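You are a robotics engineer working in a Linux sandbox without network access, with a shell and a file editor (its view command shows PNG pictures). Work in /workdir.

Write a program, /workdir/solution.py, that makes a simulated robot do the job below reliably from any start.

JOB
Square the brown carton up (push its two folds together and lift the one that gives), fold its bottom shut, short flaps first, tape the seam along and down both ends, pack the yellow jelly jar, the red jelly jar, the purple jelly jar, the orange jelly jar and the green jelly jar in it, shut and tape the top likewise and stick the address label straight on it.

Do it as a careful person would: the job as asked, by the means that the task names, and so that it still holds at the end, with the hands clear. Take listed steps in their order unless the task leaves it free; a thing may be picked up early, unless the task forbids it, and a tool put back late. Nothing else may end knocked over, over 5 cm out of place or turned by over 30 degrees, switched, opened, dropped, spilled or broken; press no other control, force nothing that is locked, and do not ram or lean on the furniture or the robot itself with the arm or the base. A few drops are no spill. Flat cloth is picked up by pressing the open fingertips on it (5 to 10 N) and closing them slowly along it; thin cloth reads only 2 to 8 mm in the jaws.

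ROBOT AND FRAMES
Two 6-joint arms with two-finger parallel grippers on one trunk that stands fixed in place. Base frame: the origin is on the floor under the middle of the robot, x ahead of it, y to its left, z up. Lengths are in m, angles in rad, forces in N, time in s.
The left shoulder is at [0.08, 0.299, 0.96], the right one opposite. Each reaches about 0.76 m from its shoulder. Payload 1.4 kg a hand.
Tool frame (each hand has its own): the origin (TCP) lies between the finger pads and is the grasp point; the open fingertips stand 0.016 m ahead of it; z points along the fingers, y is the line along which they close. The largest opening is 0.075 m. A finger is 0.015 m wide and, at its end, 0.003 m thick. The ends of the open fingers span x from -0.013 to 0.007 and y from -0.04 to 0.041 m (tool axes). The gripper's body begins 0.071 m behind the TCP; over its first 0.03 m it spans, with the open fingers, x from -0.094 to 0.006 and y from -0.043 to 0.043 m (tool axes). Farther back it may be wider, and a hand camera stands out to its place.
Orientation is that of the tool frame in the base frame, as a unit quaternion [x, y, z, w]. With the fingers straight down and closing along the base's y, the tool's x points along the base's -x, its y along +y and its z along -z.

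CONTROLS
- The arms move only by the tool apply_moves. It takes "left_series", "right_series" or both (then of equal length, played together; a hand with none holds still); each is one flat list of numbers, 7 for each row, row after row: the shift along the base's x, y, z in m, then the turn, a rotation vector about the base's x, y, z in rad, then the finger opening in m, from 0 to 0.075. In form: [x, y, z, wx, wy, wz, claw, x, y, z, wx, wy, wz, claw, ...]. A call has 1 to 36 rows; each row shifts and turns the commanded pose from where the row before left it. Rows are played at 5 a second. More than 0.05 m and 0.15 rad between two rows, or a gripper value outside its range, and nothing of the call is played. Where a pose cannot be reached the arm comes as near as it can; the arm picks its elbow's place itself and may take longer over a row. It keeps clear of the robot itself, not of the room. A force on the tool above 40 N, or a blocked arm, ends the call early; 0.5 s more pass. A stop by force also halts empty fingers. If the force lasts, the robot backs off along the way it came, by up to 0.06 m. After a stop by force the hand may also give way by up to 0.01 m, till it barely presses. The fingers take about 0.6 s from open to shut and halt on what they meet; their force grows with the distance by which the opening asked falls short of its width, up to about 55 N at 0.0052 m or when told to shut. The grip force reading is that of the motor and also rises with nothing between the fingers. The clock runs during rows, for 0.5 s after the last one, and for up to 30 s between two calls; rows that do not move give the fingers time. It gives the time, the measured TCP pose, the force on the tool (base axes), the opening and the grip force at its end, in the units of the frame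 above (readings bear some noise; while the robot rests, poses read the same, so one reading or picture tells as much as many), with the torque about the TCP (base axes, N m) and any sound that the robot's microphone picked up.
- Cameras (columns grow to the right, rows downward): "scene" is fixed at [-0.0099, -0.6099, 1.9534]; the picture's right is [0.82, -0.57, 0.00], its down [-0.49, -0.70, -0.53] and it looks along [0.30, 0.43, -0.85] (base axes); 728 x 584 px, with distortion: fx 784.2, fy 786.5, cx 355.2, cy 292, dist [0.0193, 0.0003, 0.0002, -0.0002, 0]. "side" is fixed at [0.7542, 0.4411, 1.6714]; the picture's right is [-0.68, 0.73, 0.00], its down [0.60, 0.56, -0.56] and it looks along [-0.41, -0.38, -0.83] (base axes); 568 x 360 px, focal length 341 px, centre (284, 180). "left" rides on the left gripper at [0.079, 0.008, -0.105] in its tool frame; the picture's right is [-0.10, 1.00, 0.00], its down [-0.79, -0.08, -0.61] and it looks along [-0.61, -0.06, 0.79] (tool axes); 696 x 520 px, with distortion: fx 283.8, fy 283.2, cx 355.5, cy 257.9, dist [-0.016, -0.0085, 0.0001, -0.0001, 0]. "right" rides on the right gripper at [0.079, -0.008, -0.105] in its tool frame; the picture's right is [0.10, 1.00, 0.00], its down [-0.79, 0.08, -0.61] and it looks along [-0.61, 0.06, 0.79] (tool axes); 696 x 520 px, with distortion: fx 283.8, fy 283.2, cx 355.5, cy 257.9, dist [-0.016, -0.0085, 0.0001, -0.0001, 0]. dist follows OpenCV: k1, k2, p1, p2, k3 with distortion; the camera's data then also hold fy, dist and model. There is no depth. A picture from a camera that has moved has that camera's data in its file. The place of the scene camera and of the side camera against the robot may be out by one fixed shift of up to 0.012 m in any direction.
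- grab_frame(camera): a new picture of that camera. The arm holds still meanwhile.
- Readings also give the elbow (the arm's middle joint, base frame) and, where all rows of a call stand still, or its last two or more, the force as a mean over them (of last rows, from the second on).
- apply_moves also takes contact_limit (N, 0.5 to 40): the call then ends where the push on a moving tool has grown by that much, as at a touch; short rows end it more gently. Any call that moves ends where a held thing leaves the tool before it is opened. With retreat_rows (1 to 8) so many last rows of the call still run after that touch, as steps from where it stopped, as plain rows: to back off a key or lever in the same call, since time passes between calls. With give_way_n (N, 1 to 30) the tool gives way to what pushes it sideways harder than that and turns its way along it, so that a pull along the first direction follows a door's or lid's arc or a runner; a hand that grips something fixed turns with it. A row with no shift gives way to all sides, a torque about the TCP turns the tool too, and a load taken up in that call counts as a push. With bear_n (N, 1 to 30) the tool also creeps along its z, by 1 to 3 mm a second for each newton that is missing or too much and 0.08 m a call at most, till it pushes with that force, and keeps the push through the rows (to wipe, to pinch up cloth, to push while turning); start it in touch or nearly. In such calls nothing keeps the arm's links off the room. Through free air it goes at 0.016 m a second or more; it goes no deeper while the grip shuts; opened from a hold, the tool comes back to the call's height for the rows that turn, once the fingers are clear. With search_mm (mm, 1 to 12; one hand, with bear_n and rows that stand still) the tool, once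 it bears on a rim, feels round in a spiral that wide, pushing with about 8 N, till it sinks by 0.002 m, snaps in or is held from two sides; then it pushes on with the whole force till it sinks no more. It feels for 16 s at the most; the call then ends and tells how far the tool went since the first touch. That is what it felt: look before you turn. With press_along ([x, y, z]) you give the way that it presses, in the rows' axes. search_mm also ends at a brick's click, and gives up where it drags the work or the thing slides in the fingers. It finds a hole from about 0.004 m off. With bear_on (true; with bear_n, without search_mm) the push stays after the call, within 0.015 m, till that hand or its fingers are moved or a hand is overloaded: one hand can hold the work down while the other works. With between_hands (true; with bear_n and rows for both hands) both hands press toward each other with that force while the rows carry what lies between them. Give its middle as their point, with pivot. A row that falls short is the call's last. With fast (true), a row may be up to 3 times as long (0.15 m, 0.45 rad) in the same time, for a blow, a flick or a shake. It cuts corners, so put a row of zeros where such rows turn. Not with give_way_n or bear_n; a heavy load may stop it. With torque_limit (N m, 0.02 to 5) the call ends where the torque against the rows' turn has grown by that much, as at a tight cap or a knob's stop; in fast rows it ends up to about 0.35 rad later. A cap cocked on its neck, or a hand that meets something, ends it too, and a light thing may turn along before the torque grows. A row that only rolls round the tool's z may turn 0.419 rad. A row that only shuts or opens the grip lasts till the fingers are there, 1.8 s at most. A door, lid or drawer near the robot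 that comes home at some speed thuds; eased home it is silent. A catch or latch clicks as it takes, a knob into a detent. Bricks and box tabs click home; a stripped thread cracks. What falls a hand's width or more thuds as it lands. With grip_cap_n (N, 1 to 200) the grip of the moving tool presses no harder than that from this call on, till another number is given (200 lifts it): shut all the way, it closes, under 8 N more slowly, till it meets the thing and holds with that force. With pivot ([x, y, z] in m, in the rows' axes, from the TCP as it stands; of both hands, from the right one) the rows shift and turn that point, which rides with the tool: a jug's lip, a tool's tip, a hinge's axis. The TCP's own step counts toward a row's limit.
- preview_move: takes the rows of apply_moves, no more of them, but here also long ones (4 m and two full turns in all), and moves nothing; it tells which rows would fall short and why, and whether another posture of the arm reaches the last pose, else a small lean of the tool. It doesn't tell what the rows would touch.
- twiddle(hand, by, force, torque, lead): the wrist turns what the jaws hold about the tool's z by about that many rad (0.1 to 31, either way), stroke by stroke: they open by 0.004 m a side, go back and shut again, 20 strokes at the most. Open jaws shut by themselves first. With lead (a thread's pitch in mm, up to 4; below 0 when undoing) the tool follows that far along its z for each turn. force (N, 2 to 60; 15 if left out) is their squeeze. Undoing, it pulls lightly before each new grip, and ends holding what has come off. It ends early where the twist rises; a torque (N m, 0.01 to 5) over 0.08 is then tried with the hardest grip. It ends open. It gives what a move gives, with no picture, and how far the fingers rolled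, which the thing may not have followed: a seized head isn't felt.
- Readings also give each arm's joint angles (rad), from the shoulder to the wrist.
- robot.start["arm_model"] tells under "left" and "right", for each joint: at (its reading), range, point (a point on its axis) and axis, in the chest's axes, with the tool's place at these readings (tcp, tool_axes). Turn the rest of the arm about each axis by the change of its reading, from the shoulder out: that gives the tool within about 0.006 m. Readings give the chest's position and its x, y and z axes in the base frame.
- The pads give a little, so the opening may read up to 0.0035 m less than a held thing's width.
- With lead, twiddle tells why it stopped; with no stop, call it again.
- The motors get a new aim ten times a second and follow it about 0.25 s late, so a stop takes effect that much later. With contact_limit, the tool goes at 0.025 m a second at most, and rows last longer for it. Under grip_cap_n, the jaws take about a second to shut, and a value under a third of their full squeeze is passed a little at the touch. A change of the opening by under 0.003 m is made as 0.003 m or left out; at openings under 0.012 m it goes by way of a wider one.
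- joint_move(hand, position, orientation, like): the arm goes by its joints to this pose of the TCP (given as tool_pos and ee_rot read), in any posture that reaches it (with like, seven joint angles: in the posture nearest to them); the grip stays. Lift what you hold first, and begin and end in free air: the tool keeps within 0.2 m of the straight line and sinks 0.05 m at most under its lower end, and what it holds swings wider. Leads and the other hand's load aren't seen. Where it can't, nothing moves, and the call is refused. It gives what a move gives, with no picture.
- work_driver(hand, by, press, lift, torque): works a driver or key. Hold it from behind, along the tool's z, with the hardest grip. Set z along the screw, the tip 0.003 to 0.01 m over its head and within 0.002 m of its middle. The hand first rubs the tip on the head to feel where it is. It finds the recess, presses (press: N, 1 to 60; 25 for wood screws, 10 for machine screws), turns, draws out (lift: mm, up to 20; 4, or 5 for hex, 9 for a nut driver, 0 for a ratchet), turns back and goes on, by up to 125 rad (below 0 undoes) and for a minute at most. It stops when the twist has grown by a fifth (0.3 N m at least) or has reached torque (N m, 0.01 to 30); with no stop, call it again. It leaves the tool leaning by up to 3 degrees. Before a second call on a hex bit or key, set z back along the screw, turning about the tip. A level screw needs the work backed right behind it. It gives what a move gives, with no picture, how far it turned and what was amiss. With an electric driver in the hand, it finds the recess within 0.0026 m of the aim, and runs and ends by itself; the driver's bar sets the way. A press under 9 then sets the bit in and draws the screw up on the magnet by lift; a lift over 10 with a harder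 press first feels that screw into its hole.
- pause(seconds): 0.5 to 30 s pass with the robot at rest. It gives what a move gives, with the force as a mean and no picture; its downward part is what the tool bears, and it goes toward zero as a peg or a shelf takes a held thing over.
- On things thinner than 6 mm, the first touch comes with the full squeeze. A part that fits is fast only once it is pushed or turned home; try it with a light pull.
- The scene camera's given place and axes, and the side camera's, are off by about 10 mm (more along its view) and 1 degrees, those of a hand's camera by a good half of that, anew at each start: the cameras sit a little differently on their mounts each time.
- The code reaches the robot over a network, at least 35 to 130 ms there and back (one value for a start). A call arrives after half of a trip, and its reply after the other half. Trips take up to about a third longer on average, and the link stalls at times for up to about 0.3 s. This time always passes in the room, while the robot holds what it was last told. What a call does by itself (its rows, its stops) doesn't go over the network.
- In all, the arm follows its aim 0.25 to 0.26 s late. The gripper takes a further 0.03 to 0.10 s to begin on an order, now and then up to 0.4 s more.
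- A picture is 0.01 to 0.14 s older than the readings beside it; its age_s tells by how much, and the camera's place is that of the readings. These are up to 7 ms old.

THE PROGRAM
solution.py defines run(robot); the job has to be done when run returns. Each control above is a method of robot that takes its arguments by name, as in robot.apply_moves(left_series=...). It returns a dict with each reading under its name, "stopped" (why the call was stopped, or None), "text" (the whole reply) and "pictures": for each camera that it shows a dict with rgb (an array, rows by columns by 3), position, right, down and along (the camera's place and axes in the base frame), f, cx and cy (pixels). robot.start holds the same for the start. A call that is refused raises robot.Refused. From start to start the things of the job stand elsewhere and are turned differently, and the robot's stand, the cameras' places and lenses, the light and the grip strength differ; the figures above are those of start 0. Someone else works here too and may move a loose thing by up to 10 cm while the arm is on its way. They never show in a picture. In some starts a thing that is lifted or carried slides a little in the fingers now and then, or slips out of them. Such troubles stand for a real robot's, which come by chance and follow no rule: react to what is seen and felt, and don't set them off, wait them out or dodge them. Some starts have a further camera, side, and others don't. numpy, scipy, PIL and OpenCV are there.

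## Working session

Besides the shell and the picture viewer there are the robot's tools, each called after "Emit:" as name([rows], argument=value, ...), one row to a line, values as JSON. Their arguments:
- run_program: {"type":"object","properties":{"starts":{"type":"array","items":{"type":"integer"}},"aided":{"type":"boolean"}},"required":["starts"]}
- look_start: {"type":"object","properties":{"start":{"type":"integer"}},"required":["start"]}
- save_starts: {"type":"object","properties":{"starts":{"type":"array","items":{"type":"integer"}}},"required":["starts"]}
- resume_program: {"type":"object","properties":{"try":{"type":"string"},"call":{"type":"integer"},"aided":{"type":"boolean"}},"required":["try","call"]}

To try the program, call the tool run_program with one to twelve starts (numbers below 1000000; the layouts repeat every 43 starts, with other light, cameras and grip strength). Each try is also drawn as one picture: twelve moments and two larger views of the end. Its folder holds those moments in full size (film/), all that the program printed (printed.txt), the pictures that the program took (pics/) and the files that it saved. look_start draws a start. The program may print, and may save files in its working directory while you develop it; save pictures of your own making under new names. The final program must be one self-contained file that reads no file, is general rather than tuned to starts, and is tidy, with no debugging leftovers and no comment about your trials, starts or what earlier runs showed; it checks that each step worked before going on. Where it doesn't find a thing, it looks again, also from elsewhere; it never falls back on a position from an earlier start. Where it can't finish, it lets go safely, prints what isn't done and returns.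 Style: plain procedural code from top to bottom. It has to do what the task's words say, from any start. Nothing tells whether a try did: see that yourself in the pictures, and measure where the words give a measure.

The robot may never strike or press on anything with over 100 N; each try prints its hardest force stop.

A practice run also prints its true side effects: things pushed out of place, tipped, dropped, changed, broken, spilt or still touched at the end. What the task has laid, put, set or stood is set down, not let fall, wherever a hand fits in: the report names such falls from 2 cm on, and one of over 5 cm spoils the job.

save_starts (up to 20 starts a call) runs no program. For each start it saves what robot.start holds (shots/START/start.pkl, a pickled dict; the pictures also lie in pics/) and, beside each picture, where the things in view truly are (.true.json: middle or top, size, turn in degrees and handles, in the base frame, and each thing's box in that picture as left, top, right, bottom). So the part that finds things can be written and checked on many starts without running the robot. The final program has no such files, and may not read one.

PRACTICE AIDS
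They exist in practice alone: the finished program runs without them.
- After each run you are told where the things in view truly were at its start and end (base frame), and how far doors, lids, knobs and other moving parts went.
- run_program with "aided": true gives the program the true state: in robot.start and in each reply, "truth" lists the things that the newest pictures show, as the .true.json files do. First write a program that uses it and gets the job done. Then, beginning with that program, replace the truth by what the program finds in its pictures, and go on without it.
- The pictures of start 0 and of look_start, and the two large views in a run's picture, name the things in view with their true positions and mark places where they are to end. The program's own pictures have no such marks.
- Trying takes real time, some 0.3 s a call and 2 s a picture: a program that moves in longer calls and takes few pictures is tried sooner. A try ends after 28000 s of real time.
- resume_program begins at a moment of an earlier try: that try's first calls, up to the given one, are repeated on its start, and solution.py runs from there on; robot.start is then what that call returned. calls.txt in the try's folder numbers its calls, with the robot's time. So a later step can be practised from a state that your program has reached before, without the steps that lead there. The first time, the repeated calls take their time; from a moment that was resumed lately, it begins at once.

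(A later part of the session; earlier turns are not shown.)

```bash
cd /workdir && cat src/a_base.py src/b_motion.py
```

```text
from contextlib import suppress
from types import SimpleNamespace

import cv2
import numpy as np
from scipy import ndimage
from scipy.linalg import block_diag
from scipy.optimize import least_squares
from scipy.sparse import coo_matrix
from scipy.sparse.csgraph import connected_components
from scipy.spatial.distance import cdist
from scipy.spatial.transform import Rotation

LEFT, RIGHT, SCENE = "left", "right", "scene"
HANDS = (LEFT, RIGHT)
SIDE, OTHER = {LEFT: 1.0, RIGHT: -1.0}, {LEFT: RIGHT, RIGHT: LEFT}
EX, EY, EZ = np.eye(3)
rad = np.radians


# ---------------------------------------------------------------- small geometry

def vec(*values):
    return np.array(values, float)


def unit(v):
    return np.asarray(v, float) / np.linalg.norm(v)


def turn(rotvec):
    return Rotation.from_rotvec(rotvec).as_matrix()


def rotvec(R):
    return Rotation.from_matrix(R).as_rotvec()


def rot_x(a):
    c, s = np.cos(a), np.sin(a)
    return np.array([[1, 0, 0], [0, c, -s], [0, s, c]])


def rot_y(a):
    c, s = np.cos(a), np.sin(a)
    return np.array([[c, 0, s], [0, 1, 0], [-s, 0, c]])


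def rot_z(a):
    c, s = np.cos(a), np.sin(a)
    return np.array([[c, -s, 0], [s, c, 0], [0, 0, 1]])


def yaw_of(R):
    return np.degrees(np.arctan2(R[1, 0], R[0, 0]))


def tool_axes(z, x):
    """Tool orientation with the fingers along z and the camera's side toward x."""
    z = unit(z)
    x = unit(np.asarray(x, float) - z * np.dot(x, z))
    return np.column_stack([x, np.cross(z, x), z])


def pointing(yaw=0.0, tilt=0.0, roll=0.0):
    """Fingers down, tilted outward along the heading yaw, then rolled (degrees)."""
    return rot_z(rad(yaw)) @ rot_y(-rad(tilt)) @ np.diag([-1.0, 1.0, -1.0]) @ rot_z(-rad(roll))


# ---------------------------------------------------------------- arm kinematics
# Joints: base yaw, shoulder, elbow, wrist pitch, wrist yaw, roll.

ARM_BASE = {LEFT: vec(0.06, 0.3, 0.96), RIGHT: vec(0.06, -0.3, 0.96)}
SHOULDER, UPPER_ARM, FOREARM, WRIST = 0.02, 0.264, vec(0.245, 0, 0.06), 0.074
WRIST_TO_TCP = vec(0.044, 0, 0.1663)
TOOL_AT_ZERO = rot_y(np.pi / 2)
JOINT_LOW = vec(-2.5, -1.536, 0.035, -1.536, -1.536, -2.059)
JOINT_HIGH = vec(2.5, 2.059, 3.054, 1.536, 1.536, 2.059)
BACKLASH = rad([0.135, 0, 0, 0, 0.03, 0.035])
STIFFNESS, LEVERS = vec(80, 80, 80, 10, 10, 10), vec(0.6, 0.6, 0.55, 0.26, 0.19, 0.08)
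FLEX = rad([0.03, 0.03, 0.025, 0.25, 0.65, 0.3])
MOST_GIVE, STRETCHED = 0.095, 0.54
WIDE, TIP, NO_PUSH, NO_LOAD = 0.075, vec(0, 0, 0.016), np.zeros(6), (0.0, np.zeros(3))


def links(hand, q):
    """Shoulder, elbow and wrist with the axes of the links that follow them, then the tool's pose."""
    A = rot_z(q[0])
    shoulder, upper = ARM_BASE[hand] + A[:, 0] * SHOULDER, A @ rot_y(q[1])
    elbow, fore = shoulder + upper[:, 2] * UPPER_ARM, upper @ rot_y(q[2] - np.pi / 2)
    wrist, last = elbow + fore @ FOREARM, fore @ rot_y(q[3])
    R = last @ rot_z(q[4]) @ rot_x(q[5]) @ TOOL_AT_ZERO
    return (shoulder, upper), (elbow, fore), (wrist, last), (wrist + last[:, 0] * WRIST + R @ WRIST_TO_TCP, R)


def forward(hand, q):
    return links(hand, q)[3]


def inverse(hand, p, R):
    """Joint angles for a pose, and by how much the arm could still stretch."""
    w = p - R @ WRIST_TO_TCP - ARM_BASE[hand]
    yaw = np.arctan2(w[1], w[0])
    M = rot_z(-yaw) @ R @ TOOL_AT_ZERO.T
    side = np.arcsin(np.clip(M[1, 0], -1, 1))
    pitch = (np.arctan2(-M[2, 0], M[0, 0]) + np.pi / 2) % (2 * np.pi) - np.pi / 2
    N = (rot_y(pitch) @ rot_z(side)).T @ M
    out = np.hypot(w[0], w[1]) - WRIST * np.cos(pitch) - SHOULDER
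    up = w[2] + WRIST * np.sin(pitch)
    a, b, d = UPPER_ARM, np.linalg.norm(FOREARM), np.hypot(out, up)
    shoulder = np.pi / 2 - np.arctan2(up, out) - np.arccos(np.clip((a * a + d * d - b * b) / (2 * a * d), -1, 1))
    elbow = np.arccos(np.clip((d * d - a * a - b * b) / (2 * a * b), -1, 1)) + np.arctan2(FOREARM[2], FOREARM[0])
    q = vec(yaw, shoulder, elbow, pitch - shoulder - elbow + np.pi / 2, side, np.arctan2(N[2, 1], N[1, 1]))
    return q, a + b - d


def joint_readings(hand, reply):
    j, s = reply[hand + "_joint angles"], SIDE[hand]
    return vec(-s * j[0], j[1], j[3], j[4], s * (j[5] - np.pi / 2), -s * j[6])


def sag(q):
    """How far the links hang behind their motors under the arm's own weight."""
    forearm = q[1] + q[2] - np.pi / 2
    pitch = forearm + q[3]
    on_yaw = -0.48 * np.sin(pitch) * np.sin(q[4])
    on_pitch = np.cos(pitch) * (1.14 + 0.48 * np.cos(q[4]))
    on_elbow = on_pitch + 20.3 * (rot_y(forearm) @ FOREARM)[0]
    on_shoulder = on_elbow + 8.5 * np.sin(q[1])
    return rad([0, 0.3 + 0.03 * on_shoulder, 0.15 + 0.025 * on_elbow, 0.25 * on_pitch + 0.15 * np.tanh(on_pitch / 0.03),
                0.65 * on_yaw + 0.06 * np.tanh(on_yaw / 0.03), 0])


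# ---------------------------------------------------------------- cameras

def lens(picture):
    K = np.array([[picture["f"], 0, picture["cx"]], [0, picture.get("fy", picture["f"]), picture["cy"]], [0, 0, 1]])
    return K, np.array(picture.get("dist", np.zeros(5)), float)


def camera_axes(picture):
    return Rotation.from_matrix(np.column_stack([picture["right"], picture["down"], picture["along"]])).as_matrix()


def normalised(picture, pixels):
    K, dist = lens(picture)
    xy = cv2.undistortPoints(np.asarray(pixels, float).reshape(-1, 1, 2), K, dist).reshape(-1, 2)
    return np.column_stack([xy, np.ones(len(xy))])


def features(picture):
    grey = cv2.createCLAHE(2.0, (6, 6)).apply(cv2.cvtColor(picture["rgb"], cv2.COLOR_RGB2GRAY))
    mask = np.full(grey.shape, 255, np.uint8)
    fingers = np.array([[-105, -55], [-55, -55], [-60, 100], [50, 100], [45, -55], [95, -55],
                        [235, 110], [205, 400], [-235, 400], [-255, 110]])
    cv2.fillPoly(mask, [(fingers * picture["f"] / 284 + [picture["cx"], picture["cy"]]).astype(np.int32)], 0)
    points, descriptors = cv2.SIFT_create(1800, contrastThreshold=0.02).detectAndCompute(grey, mask)
    if len(points) < 10:
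        return np.zeros((0, 3)), np.zeros((0, 128), np.float32)
    return normalised(picture, [k.pt for k in points]), np.sqrt(descriptors / descriptors.sum(1, keepdims=True))


def matches(a, b):
    """Index pairs of the features that two pictures share and that fit one rigid motion."""
    if min(len(a[0]), len(b[0])) < 10:
        return []
    likeness = a[1] @ b[1].T
    rows, best = np.arange(len(likeness)), likeness.argmax(1)
    mutual = likeness.argmax(0)[best] == rows
    first = likeness[rows, best].copy()
    likeness[rows, best] = 0
    keep = np.flatnonzero(mutual & (1 - first < 0.6 * (1 - likeness.max(1))))
    if len(keep) < 15:
        return []
    _, fits = cv2.findEssentialMat(a[0][keep, :2], b[0][best[keep], :2], np.eye(3), cv2.RANSAC, 0.999, 0.003, 400)
    if fits is None or fits.sum() < 12:
        return []
    return [(k, best[k]) for k in keep[fits[:, 0] > 0]]


def tracks(views):
    """For each feature seen in several views: its ray in each view, and which views show it."""
    found = [features(v) for v in views]
    first = np.cumsum([0] + [len(f[0]) for f in found])
    links = np.array([(first[i] + a, first[j] + b) for i in range(len(views)) for j in range(i)
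                      for a, b in matches(found[i], found[j])], int).reshape(-1, 2)
    count, track = connected_components(coo_matrix((np.ones(len(links)), links.T), (first[-1], first[-1])), False)
    view = np.repeat(np.arange(len(views)), np.diff(first))
    rays, seen = np.ones((count, len(views), 3)), np.zeros((count, len(views)), int)
    rays[track, view] = np.vstack([f[0] for f in found])
    np.add.at(seen, (track, view), 1)
    keep = (seen.max(1) == 1) & (seen.sum(1) >= 2)
    return rays[keep], seen[keep] > 0


def hand_camera_pose(view, errors):
    """True place and axes of a hand's camera, given that arm's twelve errors."""
    q = view["joints"]
    p, R = forward(view["hand"], q + sag(q) + view["slack"] + errors[:6])
    return p + R @ (view["mount"][0] + errors[6:9]), R @ turn(errors[9:12]) @ view["mount"][1]


def solve_errors(views):
    """Bundle adjustment: the joint offsets and camera mounts under which all shared features line up."""
    n = len(views)
    rays, seen = tracks(views)
    spread = np.r_[np.tile(np.r_[rad([2, 0.2, 0.2, 4, 4, 3]), [0.004] * 3, rad([0.5] * 3)], 2),
                   np.tile([0.0003] * 3 + [0.001] * 3, n)]

    def poses(x):
        out = [hand_camera_pose(v, x[:12] if v["hand"] == LEFT else x[12:24]) for v in views]
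        own = x[24:].reshape(n, 6)
        return np.array([c for c, _ in out]) + own[:, :3], turn(own[:, 3:]) @ np.array([A for _, A in out])

    x = np.zeros(len(spread))
    for step, scale in enumerate(np.repeat([20, 8, 3, 1.5, 1.0, 0.7, 0.7], 4)):
        place, axes = poses(x)
        if step <= 16 and step % 4 == 0:
            d = np.einsum("nij,pnj->pni", axes, rays / np.linalg.norm(rays, axis=2, keepdims=True))
            across = (np.eye(3) - d[..., None] * d[..., None, :]) * seen[..., None, None]
            points = np.linalg.solve(across.sum(1) + 1e-9 * np.eye(3), (across @ place[..., None]).sum(1))[..., 0]
        offset = points[:, None] - place
        local = np.einsum("nji,pnj->pni", axes, offset)
        depth = np.maximum(local[..., 2:], 0.05)
        miss = 284 * (local[..., :2] / depth - rays[..., :2])
        size = np.linalg.norm(miss, axis=2)
        ahead = ~(seen & (local[..., 2] < 0.08)).any(1, keepdims=True)
        w = seen * ahead / np.hypot(scale, size)
        by_point = 284 * (w[..., None] / depth)[..., None] * (
            axes.transpose(0, 2, 1)[:, :2] - (local[..., :2] / depth)[..., None] * axes[:, None, :, 2])
        by_pose = np.concatenate([-by_point, np.cross(by_point, offset[:, :, None])], 3)
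        miss *= w[..., None]
        slack = np.linalg.inv(np.einsum("pnki,pnkj->pij", by_point, by_point) + 0.25 * np.eye(3))
        shared = np.einsum("pnki,pnkj->pnij", by_pose, by_point).reshape(len(rays), 6 * n, 3)
        pull = np.einsum("pnki,pnk->pi", by_point, miss)
        H = block_diag(*np.einsum("pnki,pnkj->nij", by_pose, by_pose)) - np.tensordot(shared @ slack, shared, ([0, 2], [0, 2]))
        g = np.einsum("pnki,pnk->ni", by_pose, miss).ravel() - np.einsum("pai,pi->a", shared @ slack, pull)
        chain = np.eye(6 * n, len(x), 24)
        for k in range(24):
            p, A = poses(x + 1e-5 * (np.arange(len(x)) == k))
            chain[:, k] = np.column_stack([p - place, rotvec(A @ axes.transpose(0, 2, 1))]).ravel() / 1e-5
        H = chain.T @ H @ chain + np.diag(spread ** -2)
        dx = -np.linalg.solve(H, chain.T @ g + x / spread ** 2)
        x += dx
        points -= np.einsum("pij,pj->pi", slack, pull + np.einsum("pai,a->pi", shared, chain @ dx))
    return {LEFT: x[:12], RIGHT: x[12:24]}


# ---------------------------------------------------------------- moving the arms
# Poses are given as they truly are; the arm's errors are taken out on the way to the robot.

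S = SimpleNamespace()


class Trouble(Exception):
    """A step did not work."""


def begin(robot):
    S.robot, S.reply, S.box, S.things = robot, robot.start, None, {}
    S.errors = {LEFT: np.zeros(12), RIGHT: np.zeros(12), SCENE: np.zeros(6)}
    S.joints = {h: joint_readings(h, S.reply) for h in HANDS}
    S.slack = {h: np.zeros(6) for h in HANDS}
    S.trim = {h: np.zeros(6) for h in HANDS}
    S.load = {h: NO_LOAD for h in HANDS}
    S.held = {h: balls() for h in HANDS}
    S.grip = {h: None for h in HANDS}
    S.adrift, S.swaying, S.heard, S.taken_from = set(), False, "", {}
    S.packed, S.untaped, S.tape_holds = {h: [] for h in HANDS}, set(HANDS), False
    S.bent, S.straddle, S.label_on, S.gun_place, S.attempt = np.zeros(4), STRADDLE, False, None, 0
    S.aim = {h: (None, None, WIDE, NO_PUSH) for h in HANDS}
    S.command = {h: read_pose(h) for h in HANDS}
    S.aim = {h: (*where(h), min(opening(h), WIDE), NO_PUSH) for h in HANDS}


def call(name, **arguments):
    if name == "grab_frame" and S.swaying:
        call("pause", seconds=0.5)
    try:
        reply = getattr(S.robot, name)(**arguments)
    except S.robot.Refused as refusal:
        raise Trouble(f"the robot refused a call ({refusal})")
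    S.swaying = name in ("apply_moves", "joint_move")
    S.heard += str(reply.get("heard", ""))
    S.reply = {**S.reply, **reply} if name == "grab_frame" else reply
    for h in HANDS:
        q = joint_readings(h, S.reply)
        S.slack[h] = np.clip(S.slack[h] - (q - S.joints[h]), -BACKLASH, BACKLASH)
        S.joints[h] = q
    return reply


def read_pose(hand):
    return np.array(S.reply[hand + "_tool_pos"]), Rotation.from_quat(S.reply[hand + "_ee_rot"]).as_matrix()


def where(hand):
    q = S.joints[hand]
    return forward(hand, q + sag(q) + S.slack[hand] + S.errors[hand][:6] - FLEX * torques(hand, q, S.aim[hand][3]))


def opening(hand):
    return S.reply[hand + "_opening"]


def holds(hand, least, most):
    return least < opening(hand) < most and S.reply[hand + "_gripper_force"] > 10


def holds_flap(hand):
    return holds(hand, 0.001, 0.007)


def busy(hand):
    return S.grip[hand] or S.aim[hand][3].any() or holds_flap(hand)


def force(hand):
    return np.array(S.reply.get(hand + "_mean force", S.reply[hand + "_ft_force"]))


def motor_angles(hand, p, R):
    q, stretch = inverse(hand, p, R)
    return q - sag(q) - S.errors[hand][:6], stretch


def limits(hand, margin=0.0):
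    """The motors' least and greatest angles; a joint that lies beyond its reading meets its stop early."""
    offset = 1.4 * S.errors[hand][:6]
    return JOINT_LOW + margin - np.minimum(offset, 0), JOINT_HIGH - margin - np.maximum(offset, 0)


def reserve(hand, p, R):
    """Least distance of any joint from its limit at this pose; below zero it is out of reach."""
    (q, stretch), (low, high) = motor_angles(hand, p, R), limits(hand)
    return min((q - low).min(), (high - q).min(), 8 * stretch)


def reachable(hand, waypoint):
    """The waypoint, turned about the fingertips or the held thing as far as the joints' limits need it."""
    p, R, *rest = waypoint
    if reserve(hand, p, R) > 0.03:
        return waypoint
    spot = S.grip[hand].p if S.grip[hand] else TIP
    low, high = limits(hand, 0.04)
    low[2] = STRETCHED

    def reached(q):
        return forward(hand, q + sag(q) + S.errors[hand][:6])

    def shortfall(q):
        place, axes = reached(q)
        return np.r_[place - p + (axes - R) @ spot, 0.01 * rotvec(axes @ R.T)]

    best = least_squares(shortfall, np.clip(motor_angles(hand, p, R)[0], low, high), bounds=(low, high))
    if np.linalg.norm(best.fun) > 0.012:
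        raise Trouble(f"a place is out of the {hand} arm's reach")
    return *reached(best.x), *rest


def jacobian(hand, q):
    """Motion of the fingertips and turn of the hand per joint."""
    p, R = forward(hand, q)
    moved = [forward(hand, q + 1e-5 * d) for d in np.eye(6)]
    return np.column_stack([np.r_[p1 - p + (R1 - R) @ TIP, rotvec(R1 @ R.T)] for p1, R1 in moved]) / 1e-5


def torques(hand, q, push):
    """What the joints exert to push with the fingertips and to bear the hand's load."""
    weight, middle = S.load[hand]
    lever = forward(hand, q)[1] @ (middle - TIP)
    return jacobian(hand, q).T @ (push + weight * np.r_[EZ, np.cross(lever, EZ)])


def command_for(hand, p, R, push):
    """The pose to command so that the soft arm rests at p, R while it exerts push."""
    q = motor_angles(hand, p, R)[0]
    if push.any() or S.load[hand][0]:
        give = torques(hand, q, push) * (1 / STIFFNESS + FLEX)
        q = q + give / max(1, np.linalg.norm(jacobian(hand, q)[:3] @ give) / MOST_GIVE)
    return forward(hand, np.clip(q + S.trim[hand], JOINT_LOW, JOINT_HIGH))


def pose(hand, p=None, R=None, claw=None, push=None):
    """A waypoint; what is left out stays as the hand is aimed now."""
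    if push is not None and len(push) == 3:
        push = np.r_[push, 0, 0, 0]
    return tuple(old if new is None else new for old, new in zip(S.aim[hand], (p, R, claw, push)))


def blend(a, b, share):
    return a[0] + share * (b[0] - a[0]), turn(share * rotvec(b[1] @ a[1].T)) @ a[1]


def between(a, b, share):
    return *blend(a, b, share), b[2], a[3] + share * (b[3] - a[3])


def rows_along(paths, speed):
    """Rows for hands that pass their waypoints together, at speed m/s."""
    rows, last = {h: [] for h in paths}, {h: S.aim[h] for h in paths}
    for k in range(max(map(len, paths.values()))):
        goal = {h: reachable(h, path[min(k, len(path) - 1)]) for h, path in paths.items()}
        count = max(max(np.linalg.norm(goal[h][0] - last[h][0]) / (speed / 5), np.linalg.norm(goal[h][3] - last[h][3]) / 3,
                        np.linalg.norm(rotvec(goal[h][1] @ last[h][1].T)) / min(0.13, 0.05 + speed / 2)) for h in paths)
        count = max(1, int(np.ceil(count - 1e-6)))
        for h in paths:
            rows[h] += [between(last[h], goal[h], (i + 1) / count) for i in range(count)]
        last = goal
    return rows


def aim_here(hand):
    """Aims the hand where it is, and gives the command that keeps it there."""
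    S.trim[hand], S.aim[hand] = np.zeros(6), (*where(hand), S.aim[hand][2], NO_PUSH)
    return command_for(hand, *S.aim[hand][:2], NO_PUSH)


def command_anew(hand, p, R):
    """In free air: makes this the robot's commanded pose, whatever that was; tells if it could."""
    with suppress(Trouble):
        call("joint_move", hand=hand, position=p.tolist(), orientation=Rotation.from_matrix(R).as_quat().tolist())
        S.command[hand] = p, R
        return True
    return False


def only_sagged(stopped, last_row):
    """After a move the robot may take the sag under a carried thing for a blocked arm, and let it sink; then it is lifted again."""
    for hand in HANDS:
        if S.grip[hand] and f"row {last_row} ({hand} hand): the arm was blocked;" in stopped and off_aim(hand) < 0.08:
            note("sagged", hand, off_aim(hand))
            S.adrift.add(OTHER[hand])
            S.command[OTHER[hand]] = read_pose(OTHER[hand])
            return command_anew(hand, *S.command[hand])
    return False


def play(rows):
    for first in range(0, len(next(iter(rows.values()))), 36):
        series, commands = {}, {}
        for h in rows:
            commands[h], numbers = [S.command[h]], []
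            for p, R, claw, push in rows[h][first:first + 36]:
                (p0, R0), (p1, R1) = commands[h][-1], command_for(h, p, R, push)
                share = 1 / max(1, np.linalg.norm(p1 - p0) / 0.049, np.linalg.norm(rotvec(R1 @ R0.T)) / 0.148)
                shift, spin = share * (p1 - p0), share * rotvec(R1 @ R0.T)
                commands[h].append((p0 + shift, turn(spin) @ R0))
                numbers += [*shift, *spin, np.clip(claw, 0, WIDE)]
            series[h + "_series"] = [float(v) for v in numbers]
        stopped = call("apply_moves", **series)["stopped"]
        for h in rows:
            S.command[h], S.aim[h] = commands[h][-1], rows[h][:first + 36][-1]
            if any(key.startswith(h + " hand out of reach") for key in S.reply):
                S.adrift.add(h)
                stopped = stopped or (off_aim(h) > 0.025 and "out of reach")
        if stopped and not only_sagged(stopped, len(numbers) // 7):
            for h in HANDS:
                S.adrift.add(h)
                S.command[h] = aim_here(h)
            raise Trouble(f"a move was stopped ({stopped})")


def move_both(paths, speed=0.2):
    play(rows_along(paths, speed))


def together(*steps, speed):
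    move_both({h: [step[h] for step in steps] for h in HANDS}, speed)


def move(hand, *path, speed=0.2):
    move_both({hand: path}, speed)


def push_with(hand, push):
    move(hand, pose(hand, push=push))


def shift(hand, by, claw=None, speed=0.2):
    move(hand, pose(hand, S.aim[hand][0] + by, claw=claw), speed=speed)


def miss(hand, in_depth=False):
    """By how much the fingertips and the hand's turn fall short of their aim; along its push only if in_depth."""
    (p, R), (goal, axes, _, push) = where(hand), S.aim[hand]
    short = goal - p + (axes - R) @ TIP
    if push[:3].any() and not in_depth:
        short -= unit(push[:3]) * (short @ unit(push[:3]))
    return np.r_[short, rotvec(axes @ R.T)]


def off_aim(hand, in_depth=False):
    return np.linalg.norm(miss(hand, in_depth) * (1, 1, 1, 0.1, 0.1, 0.1))


def settle(*hands, within=0.0015, most=6, in_depth=False):
    """Nudges the motors, with up to most newtons, until friction and load no longer keep the hands off their aims."""
    for _ in range(5):
        off = [h for h in hands if off_aim(h, in_depth) > within]
        if not off:
            return
        for h in off:
            J = jacobian(h, S.joints[h])
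            trim = S.trim[h] + 0.8 * np.linalg.solve(J.T @ J + 1e-5 * np.eye(6), J.T @ miss(h, in_depth))
            S.trim[h] = trim / max(1, np.max(abs(trim * STIFFNESS) / (most * LEVERS)))
        move_both({h: [S.aim[h]] * 2 for h in off})


def ease(*hands):
    """The hands stay, but push no more."""
    for hand in hands:
        S.trim[hand] = np.zeros(6)
    move_both({h: [pose(h, push=NO_PUSH)] * 2 for h in hands})


def look(camera, picture=None):
    """A picture with what is needed to place it."""
    view = dict(picture or call("grab_frame", camera=camera)["pictures"][camera], hand=camera)
    view["smooth"] = cv2.GaussianBlur(view["rgb"].astype(np.float32), (0, 0), 0.7)
    view["arms"] = np.vstack([pose_balls(h, (*where(h), opening(h))) for h in HANDS if h != camera])
    if camera in HANDS:
        q = S.joints[camera]
        p, R = forward(camera, q)
        view.update(joints=q, slack=S.slack[camera] - FLEX * torques(camera, q, S.aim[camera][3]), claw=opening(camera),
                    mount=(R.T @ (view["position"] - p), R.T @ camera_axes(view)))
    return place_view(view)


def place_view(view):
    errors = S.errors[view["hand"]]
    if view["hand"] in HANDS:
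        view["place"], view["axes"] = hand_camera_pose(view, errors)
    else:
        view["place"], view["axes"] = view["position"] + errors[:3], turn(errors[3:]) @ camera_axes(view)
    view["free"] = free_pixels(view)
    return view


# x, y, z of the left hand, its tilt outward, its lean and its roll; the right hand mirrors them.
SURVEY = [(0.29, 0.42, 1.00, -8, 0, -35), (0.29, 0.44, 0.95, 25, -15, 10), (0.43, 0.34, 1.04, 30, -15, -50),
          (0.35, 0.24, 0.95, 35, -35, -90), (0.39, 0.15, 0.97, 10, -30, -70), (0.47, 0.20, 1.02, 27, -5, 80),
          (0.37, 0.27, 0.93, 25, -10, 70), (0.24, 0.23, 0.95, 50, 25, 80), (0.30, 0.22, 1.02, 5, 10, 0)]


def survey_pose(hand, x, y, z, tilt, lean, roll):
    s = SIDE[hand]
    R = rot_z(np.arctan2(s * (y - 0.3), x - 0.06)) @ rot_y(-rad(tilt)) @ rot_x(rad(s * lean)) @ pointing() @ rot_z(rad(s * roll))
    return vec(x, s * y, z), R, WIDE, NO_PUSH


def calibrate():
    """Looks over the table from many sides and learns the arms' errors from the pictures."""
    views = [look(h, S.robot.start["pictures"][h]) for h in HANDS]
    for entry in SURVEY:
        move_both({h: [survey_pose(h, *entry)] * 2 for h in HANDS})
        views += [look(h) for h in HANDS]
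    S.errors.update(solve_errors(views))
    S.aim = {h: (*where(h), WIDE, NO_PUSH) for h in HANDS}
    return [place_view(v) for v in views]
```

```bash
cd /workdir && cat src/p_job.py src/n_jars.py src/k_carry.py
```

```text
# ---------------------------------------------------------------- after a trouble

def back_off(hand):
    """Takes the hand off the work; it lets go of all but a thing that it carries."""
    if S.grip[hand] and not (holds_gun(hand) or holds_jar(hand) or S.grip[hand].name == LABEL):
        S.things[S.grip[hand].name] = S.taken_from[S.grip[hand].name]
        unhold(hand)
    ease(hand)
    if not S.grip[hand] and holds(hand, -1, 1):
        move(hand, *[pose(hand, claw=opening(hand) + 0.015)] * 3)
    p, R = where(hand)
    inside = S.box and S.box.stance == STANDING and (abs(tip_in(S.box, hand)[:2]) < (HALF_LENGTH, HALF_WIDTH)).all()
    if inside or S.grip[hand]:
        shift(hand, max(0.08, S.box.middle[2] + 0.13 - p[2]) * EZ, speed=0.08)
    else:
        shift(hand, 0.06 * unit(EZ - 2 * R[:, 2]), speed=0.08)


def put_back(hand):
    if S.grip[hand].name == GUN:
        put_gun_back()
    elif S.grip[hand].name in JARS:
        stand_jar(hand, S.taken_from[S.grip[hand].name].p)


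def withdraw():
    """Empties the hands and takes them out of the way, as far as that can be done."""
    for hand in HANDS:
        with suppress(Trouble):
            back_off(hand)
    for hand in sorted(HANDS, key=lambda h: bool(S.grip[h])):
        with suppress(Trouble):
            if S.grip[hand]:
                put_back(hand)
            rest(hand)


def short_flaps_covered():
    return S.box.flaps[NEAR_FLAP] > 15 or S.box.flaps[FAR_FLAP] > 22


def see_carton_anew():
    """Bent flaps that no tape holds have sprung half way up, but the short ones may be wedged, or lie under the long ones."""
    loose = S.box.stance == STANDING and not S.tape_holds
    if loose:
        expect(flaps=S.bent * (0.7, 0.7, 0.5, 0.5))
    see_carton(0.015, 6, 8 * (S.box.skew > 10), vec(14, 14, 10, 10) * loose)
    if loose and short_flaps_covered():
        expect(flaps=[86, 86, *S.box.flaps[2:]])
        see_carton(0.005, 2, 2, (0, 0, 4, 4))


def persist(step, *arguments):
    """Does a step; after a trouble it takes the hands away, looks at the carton again and tries anew."""
    for S.attempt in range(7):
        try:
            if S.attempt and S.box:
                see_carton_anew()
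            return step(*arguments)
        except (Trouble, ValueError) as trouble:
            print(f"{step.__name__.replace('_', ' ')}: {trouble}")
            withdraw()
    raise Trouble("a step failed again and again")


# ---------------------------------------------------------------- the job

def square_carton():
    if S.box.skew < 25:
        clear_the_way()
        open_up()
    if S.box.stance == LYING:
        stand_up()


def fold_short_flaps():
    hold_far_flap(False)
    if S.box.skew < 80:
        square_up()
    else:
        travel(LEFT, before_flap(LEFT_FLAP, *LEFT_TOUCH))
        see_carton(0.005, 2)
    bend_left_flap()
    draw_into_place()
    change_holding_hand()
    fold_right_flap()
    straddle_short_flaps()


def fold_shut():
    """Goes on from wherever the flaps stand."""
    if not S.tape_holds:
        covered = short_flaps_covered()
        draw_into_place(covered)
        if not covered:
            fold_short_flaps()
        elif S.box.flaps[NEAR_FLAP] < 15:
            press_short_flaps()
        if S.box.flaps[NEAR_FLAP] < 35:
            bend_long_flaps()
        else:
            fold_near_flap()
        shut_far_flap()
        unfold(LEFT, NEAR_FLAP, *NEAR_TOUCH)
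    shut_near_flap()


def shut_and_tape():
    if RIGHT in S.untaped:
        put_gun_back()
        fold_shut()
        tape_right_half()
        S.untaped.remove(RIGHT)
        lift_off(LEFT)
        rest(LEFT)
    if LEFT in S.untaped:
        tape_left_half()
        S.untaped.remove(LEFT)
        rest(RIGHT)
    put_gun_back()
    rest(RIGHT)
    expect(flaps=[90] * 4)
    see_carton(0.005, 2, 2)
    S.untaped = {hand for hand in HANDS if tape_missing(hand)}
    if S.untaped:
        raise Trouble("the tape does not cover the seam")


def turn_over():
    if S.box.under < 45:
        push_away()
        tip_over()
    if S.box.stance == LYING:
        stand_up()
        let_go_of_flap(RIGHT)
    if S.box.under < 45:
        raise Trouble("the carton is still upside down")
    S.untaped, S.tape_holds, S.bent = set(HANDS), False, np.zeros(4)
    expect(flaps=[0] * 4, skew=90)
    rest(RIGHT)


def stick_label():
    if not (S.grip[LEFT] or S.label_on):
        push_away()
        push_to_the_left()
        turn_for_label()
        make_room_for_label()
        take_label()
    if not S.label_on:
        lay_label()
    wipe_label()


STEPS = [("finding the things", survey), ("squaring the carton up", square_carton), ("shutting and taping the bottom", shut_and_tape),
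         ("turning the carton over", turn_over), *[(f"packing the {name} jar", pack_jar, name) for name in JARS],
         ("shutting and taping the top", shut_and_tape), ("sticking the label on", stick_label)]


def run(robot):
    begin(robot)
    for done, (title, *step) in enumerate(STEPS):
        note("STEP", done, title)
        try:
            persist(*step)
        except Trouble:
            print("Not done: " + ", ".join(title for title, *_ in STEPS[done:]))
            return
    print("The carton is packed, taped and labelled.")


# ---------------------------------------------------------------- the jars

# For each hand, the places in the carton that it can fill: u, w, and the hand's heading and tilt there.
SLOTS = {LEFT: [(-0.075, -0.014, 0, -12), (0.075, -0.014, 180, -12), (0.0, -0.016, 0, -6)],
         RIGHT: [(0.039, 0.042, -100, -12), (-0.039, 0.042, -90, -12), (0.0, -0.042, 75, -12)]}
PACKING_TILT, FLOOR, TIGHT = -12, 2 * CARD, -0.5


def jar_grip(p, heading, tilt, claw=0.07):
    """From above the fingers hold the lid; from the side they reach farther round the jar."""
    R, height, short = pointing(heading, tilt), np.interp(tilt, (20, 60), (0.057, 0.047)), np.interp(tilt, (15, 45), (0.008, 0))
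    return p + height * EZ - short * R[:, 2] + 0.003 * R[:, 0], R, claw, NO_PUSH


def jar_heading(hand, name, p, tilt, packing=False):
    """The hand's heading for a jar that stands at p, and how well it fits, now or when the carton stands ready for packing."""
    outward = np.degrees(np.arctan2(*(p - ARM_BASE[hand])[1::-1]))
    boxes = thing_boxes(name) + (upright(WORKING_PLACES[0]).boxes if packing and S.box.stance == LYING else S.box.boxes)
    return choose([outward + a * s for a in (0, 20, 40, 60, 75, 90, 100, 108) for s in (1, -1)],
                  lambda heading: spare(hand, [jar_grip(p, heading, tilt)], boxes, back=0.05), 0.7)


def holds_jar(hand):
    return holds(hand, 0.04, 0.053)


def check_jar(hand):
    if not holds_jar(hand):
        raise Trouble(f"the {hand} hand has no hold of the jar")


def take_jar(hand, name, tilt):
    def grip_on(jar):
        heading, fit = jar_heading(hand, name, jar.p, tilt)
        if fit < TIGHT:
            raise Trouble(f"the {name} jar cannot be gripped")
        return jar_grip(jar.p, heading, tilt)

    goal = approach(hand, name, grip_on, 0.07)
    move(hand, backed(goal, 0.03), speed=0.1)
    settle(hand, within=0.003)
    move(hand, goal, speed=0.06)
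    settle(hand)
    close(hand)
    check_jar(hand)
    (place, R), p, axes = where(hand), S.things[name].p, goal[1] @ pointing(0, tilt).T
    hold(hand, name, p + axes[:, 1] * (axes[:, 1] @ (place - p)), axes)
    move(hand, *[bring(hand, held_pose(hand)[0] + z * EZ, axes) for z in (0.02, 0.06, 0.1)], speed=0.12)
    check_jar(hand)


def carry_jar(hand, p, R):
    travel(hand, bring(hand, p, R))
    check_jar(hand)


def stand_jar(hand, spot):
    """Sets the jar down on the table."""
    tilt = np.degrees(np.arctan2(S.grip[hand].R[2, 0], -S.grip[hand].R[2, 2]))
    R = rot_z(rad(jar_heading(hand, S.grip[hand].name, spot, tilt)[0]))
    carry_jar(hand, spot + 0.1 * EZ, R)
    set_down(hand, spot, R, 0.07)
    move(hand, backed(S.aim[hand], 0.07), speed=0.1)


def hands_for(name):
    return sorted(HANDS, key=lambda hand: -SIDE[hand] * S.things[name].p[1])


def in_the_way(p):
    """Whether a jar there hinders opening the carton or turning it over."""
    if S.box.under > 45:
        return False
    swept = [box for skew in (2, OVERBEND) for box in lying(ground(S.box), skew).boxes]
    return (p[0] < 0.58 and -0.23 < p[1] < 0.3) or (p[0] < 0.61 and abs(p[1]) < 0.2) or room_round(p, swept) < 0.03


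def room_round(p, boxes):
    return gaps(balls((*p + 0.03 * EZ, JAR_RADIUS)), boxes)[0]


def fetching(hand, name, packing=False):
    """The hand's tilt for taking the jar from where it stands, and how well it fits."""
    return choose(range(0, 60, 4), lambda tilt: jar_heading(hand, name, S.things[name].p, tilt, packing)[1], 0.7)


def parking(hand, name):
    """The hand's tilt for moving the jar, a spot for it, and how well both fit."""
    def room(spot):
        return min(room_round(spot, thing_boxes(name) + S.box.boxes), room_round(spot, S.things[GUN].boxes) - 0.03)

    p, (tilt, fit) = S.things[name].p, fetching(hand, name)
    spots = [vec(x, y * SIDE[hand], S.table) for x in (0.37, 0.395, 0.42, 0.445, 0.47) for y in np.arange(S.reach[hand], 0.2, -0.02)]
    spots = sorted((s for s in spots if room(s) > 0.015 and not in_the_way(s)), key=lambda s: 0.1 * np.linalg.norm(s - p) - min(room(s), 0.05))
    spot, fit_there = choose(spots * int(fit > TIGHT), lambda s: min(jar_heading(hand, name, s, tilt)[1], jar_heading(hand, name, s, PACKING_TILT, True)[1]), 0.7)
    return tilt, spot, min(fit, fit_there)


def park_jar(name):
    """Stands the jar where it is out of the way and can be gripped for packing."""
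    hand, fit = choose(hands_for(name), lambda h: parking(h, name)[2], 0.5)
    if fit < TIGHT:
        raise Trouble(f"the {name} jar cannot be moved")
    tilt, spot, _ = parking(hand, name)
    note("park", name, hand, tilt, spot, fit)
    take_jar(hand, name, tilt)
    stand_jar(hand, spot)
    rest(hand)


def packing_hand(name):
    """The hand that can grip the jar for packing and has a slot left, or None."""
    for hand in hands_for(name):
        if len(S.packed[hand]) < 3 and jar_heading(hand, name, S.things[name].p, PACKING_TILT)[1] > 0.5:
            return hand
    return None


def clear_the_way():
    """Moves the jars that are in the carton's way, or would be out of reach behind it."""
    for name in sorted(JARS, key=lambda n: S.things[n].p[0]):
        if in_the_way(S.things[name].p) or all(fetching(hand, name, True)[1] < 0.5 for hand in hands_for(name)):
            park_jar(name)


def pack_jar(name):
    """Lowers the jar into its slot: nearer the middle at first, and leaning till the gripper's back has passed the flaps' edges."""
    def over_slot(height, inward, lean=0):
        place = vec(u, w, height - WALL - CARD) - inward * unit((u, 2 * w, 0))
        return S.box.middle + S.box.axes @ place, S.box.axes @ rot_z(rad(heading)) @ rot_y(-rad(lean))

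    if name not in S.things:
        seek(name)
    if not packing_hand(name):
        park_jar(name)
    hand = packing_hand(name)
    u, w, heading, tilt = SLOTS[hand][len(S.packed[hand])]
    take_jar(hand, name, tilt)
    carry_jar(hand, *over_slot(0.2, 0.02))
    see_carton(0.005, 2)
    way = [reachable(hand, bring(hand, *over_slot(*step))) for step in ((0.2, 0.02), (0.15, 0.02), (0.11, 0.01, 6), (0.075, 0.004, 6), (0.05, 0.002))]
    for stretch in (way[:2], way[2:4], way[4:]):
        move(hand, *stretch, speed=0.08)
        settle(hand, within=0.003, most=3)
        note("in", miss(hand)[:3] * 1000, herr(name, *held_pose(hand)), terr(S.box))
        if not holds_jar(hand) or np.linalg.norm(miss(hand)[:3]) > 0.012:
            raise Trouble(f"the {name} jar does not go in")
    set_down(hand, *over_slot(FLOOR, 0), 0.056)
    S.packed[hand].append(name)
    del S.things[name]
    move(hand, *[(p, R, 0.056, NO_PUSH) for p, R, _, _ in way[::-1][:-1]], speed=0.12)
    rest(hand)


# ---------------------------------------------------------------- carrying things

GUN_NOSE = balls((-0.035, 0.02, 0, 0.028), (0, 0, 0.015, 0.013), (0, 0, -0.015, 0.013), (-0.005, 0.045, 0, 0.026))
GUN_BALLS = np.vstack([GUN_NOSE, balls(*[(x, 0.0335, 0, 0.017) for x in (-0.275, -0.25, -0.225, -0.2, -0.175)]),
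                       np.c_[circle(ROLL, 0.028, 6)[0], [0.028] * 6]])
BODIES = {GUN: (GUN_BALLS, 3.7, vec(-0.114, 0.044, 0)), LABEL: (balls(), 0.0, 0 * EZ),
          **{name: (balls((0, 0, 0.024, 0.025), (0, 0, 0.042, 0.025)), 1.2, 0.03 * EZ) for name in JARS}}


def hold(hand, name, p, R):
    """Notes how a thing lies in the hand."""
    place, axes = where(hand)
    S.grip[hand] = grip = SimpleNamespace(name=name, p=(p - place) @ axes, R=axes.T @ R)
    shape, weight, middle = BODIES[name]
    S.held[hand], S.load[hand] = placed(shape, grip.p, grip.R), (weight, grip.p + grip.R @ middle)
    S.things.pop(name, None)


def unhold(hand):
    S.grip[hand], S.held[hand], S.load[hand] = None, balls(), NO_LOAD


def held_pose(hand):
    p, R = where(hand)
    return p + R @ S.grip[hand].p, R @ S.grip[hand].R


def bring(hand, p, R, push=0 * EZ):
    """The waypoint that puts the held thing at this pose, where it pushes with its origin."""
    axes = R @ S.grip[hand].R.T
    place = p - axes @ S.grip[hand].p
    return place, axes, S.aim[hand][2], np.r_[push, np.cross(p - place - axes @ TIP, push)]


def called(name):
    return name + " jar" * (name in JARS)


def seek(name):
    found = find_thing(look_around(), name)
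    if not found:
        raise Trouble(f"the {called(name)} is not to be seen")
    S.things[name] = found


def see_things(*names):
    """Brings their places up to date from the last pictures, where those show them."""
    for name in names:
        old = S.things.pop(name)
        S.things[name] = find_thing(S.views, name, old) or old


def see_thing(name, hand):
    """Looks at a thing from close by; tells if it is where it was thought to be."""
    old = S.things.pop(name)
    found = find_thing([look(hand), look(SCENE)], name, old)
    if not found:
        seek(name)
        return False
    S.things[name] = found
    note("thing", name, herr(name, found.p, found.R))
    return np.linalg.norm(found.p - old.p) + 0.15 * np.linalg.norm(rotvec(found.R @ old.R.T)) < 0.015


def approach(hand, name, grip_on, back):
    """Brings the open hand before a thing, which may have been moved meanwhile, and gives the pose for gripping it."""
    if name not in S.things:
        seek(name)
    for _ in range(4):
        travel(hand, backed(grip_on(S.things[name]), back))
        if see_thing(name, hand):
            S.taken_from[name], goal = S.things[name], grip_on(S.things[name])
            if np.linalg.norm(rotvec(goal[1] @ S.aim[hand][1].T)) > 0.25:
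                travel(hand, backed(goal, back))
            return goal
    raise Trouble(f"the {called(name)} does not keep its place")


def close(hand):
    move(hand, *[pose(hand, claw=0.0)] * 3)


def set_down(hand, p, R, claw):
    """Lowers the held thing till it stands, and opens the hand."""
    move(hand, bring(hand, p + 0.012 * EZ, R), speed=0.08)
    settle(hand, within=0.002, most=4)
    move(hand, bring(hand, p - 0.002 * EZ, R), speed=0.03)
    note("down", miss(hand)[:3] * 1000, force(hand), herr(S.grip[hand].name, *held_pose(hand)))
    S.things[S.grip[hand].name] = thing(S.grip[hand].name, p, R)
    unhold(hand)
    move(hand, *[S.aim[hand]] * 2, *[pose(hand, claw=claw)] * 3)
```

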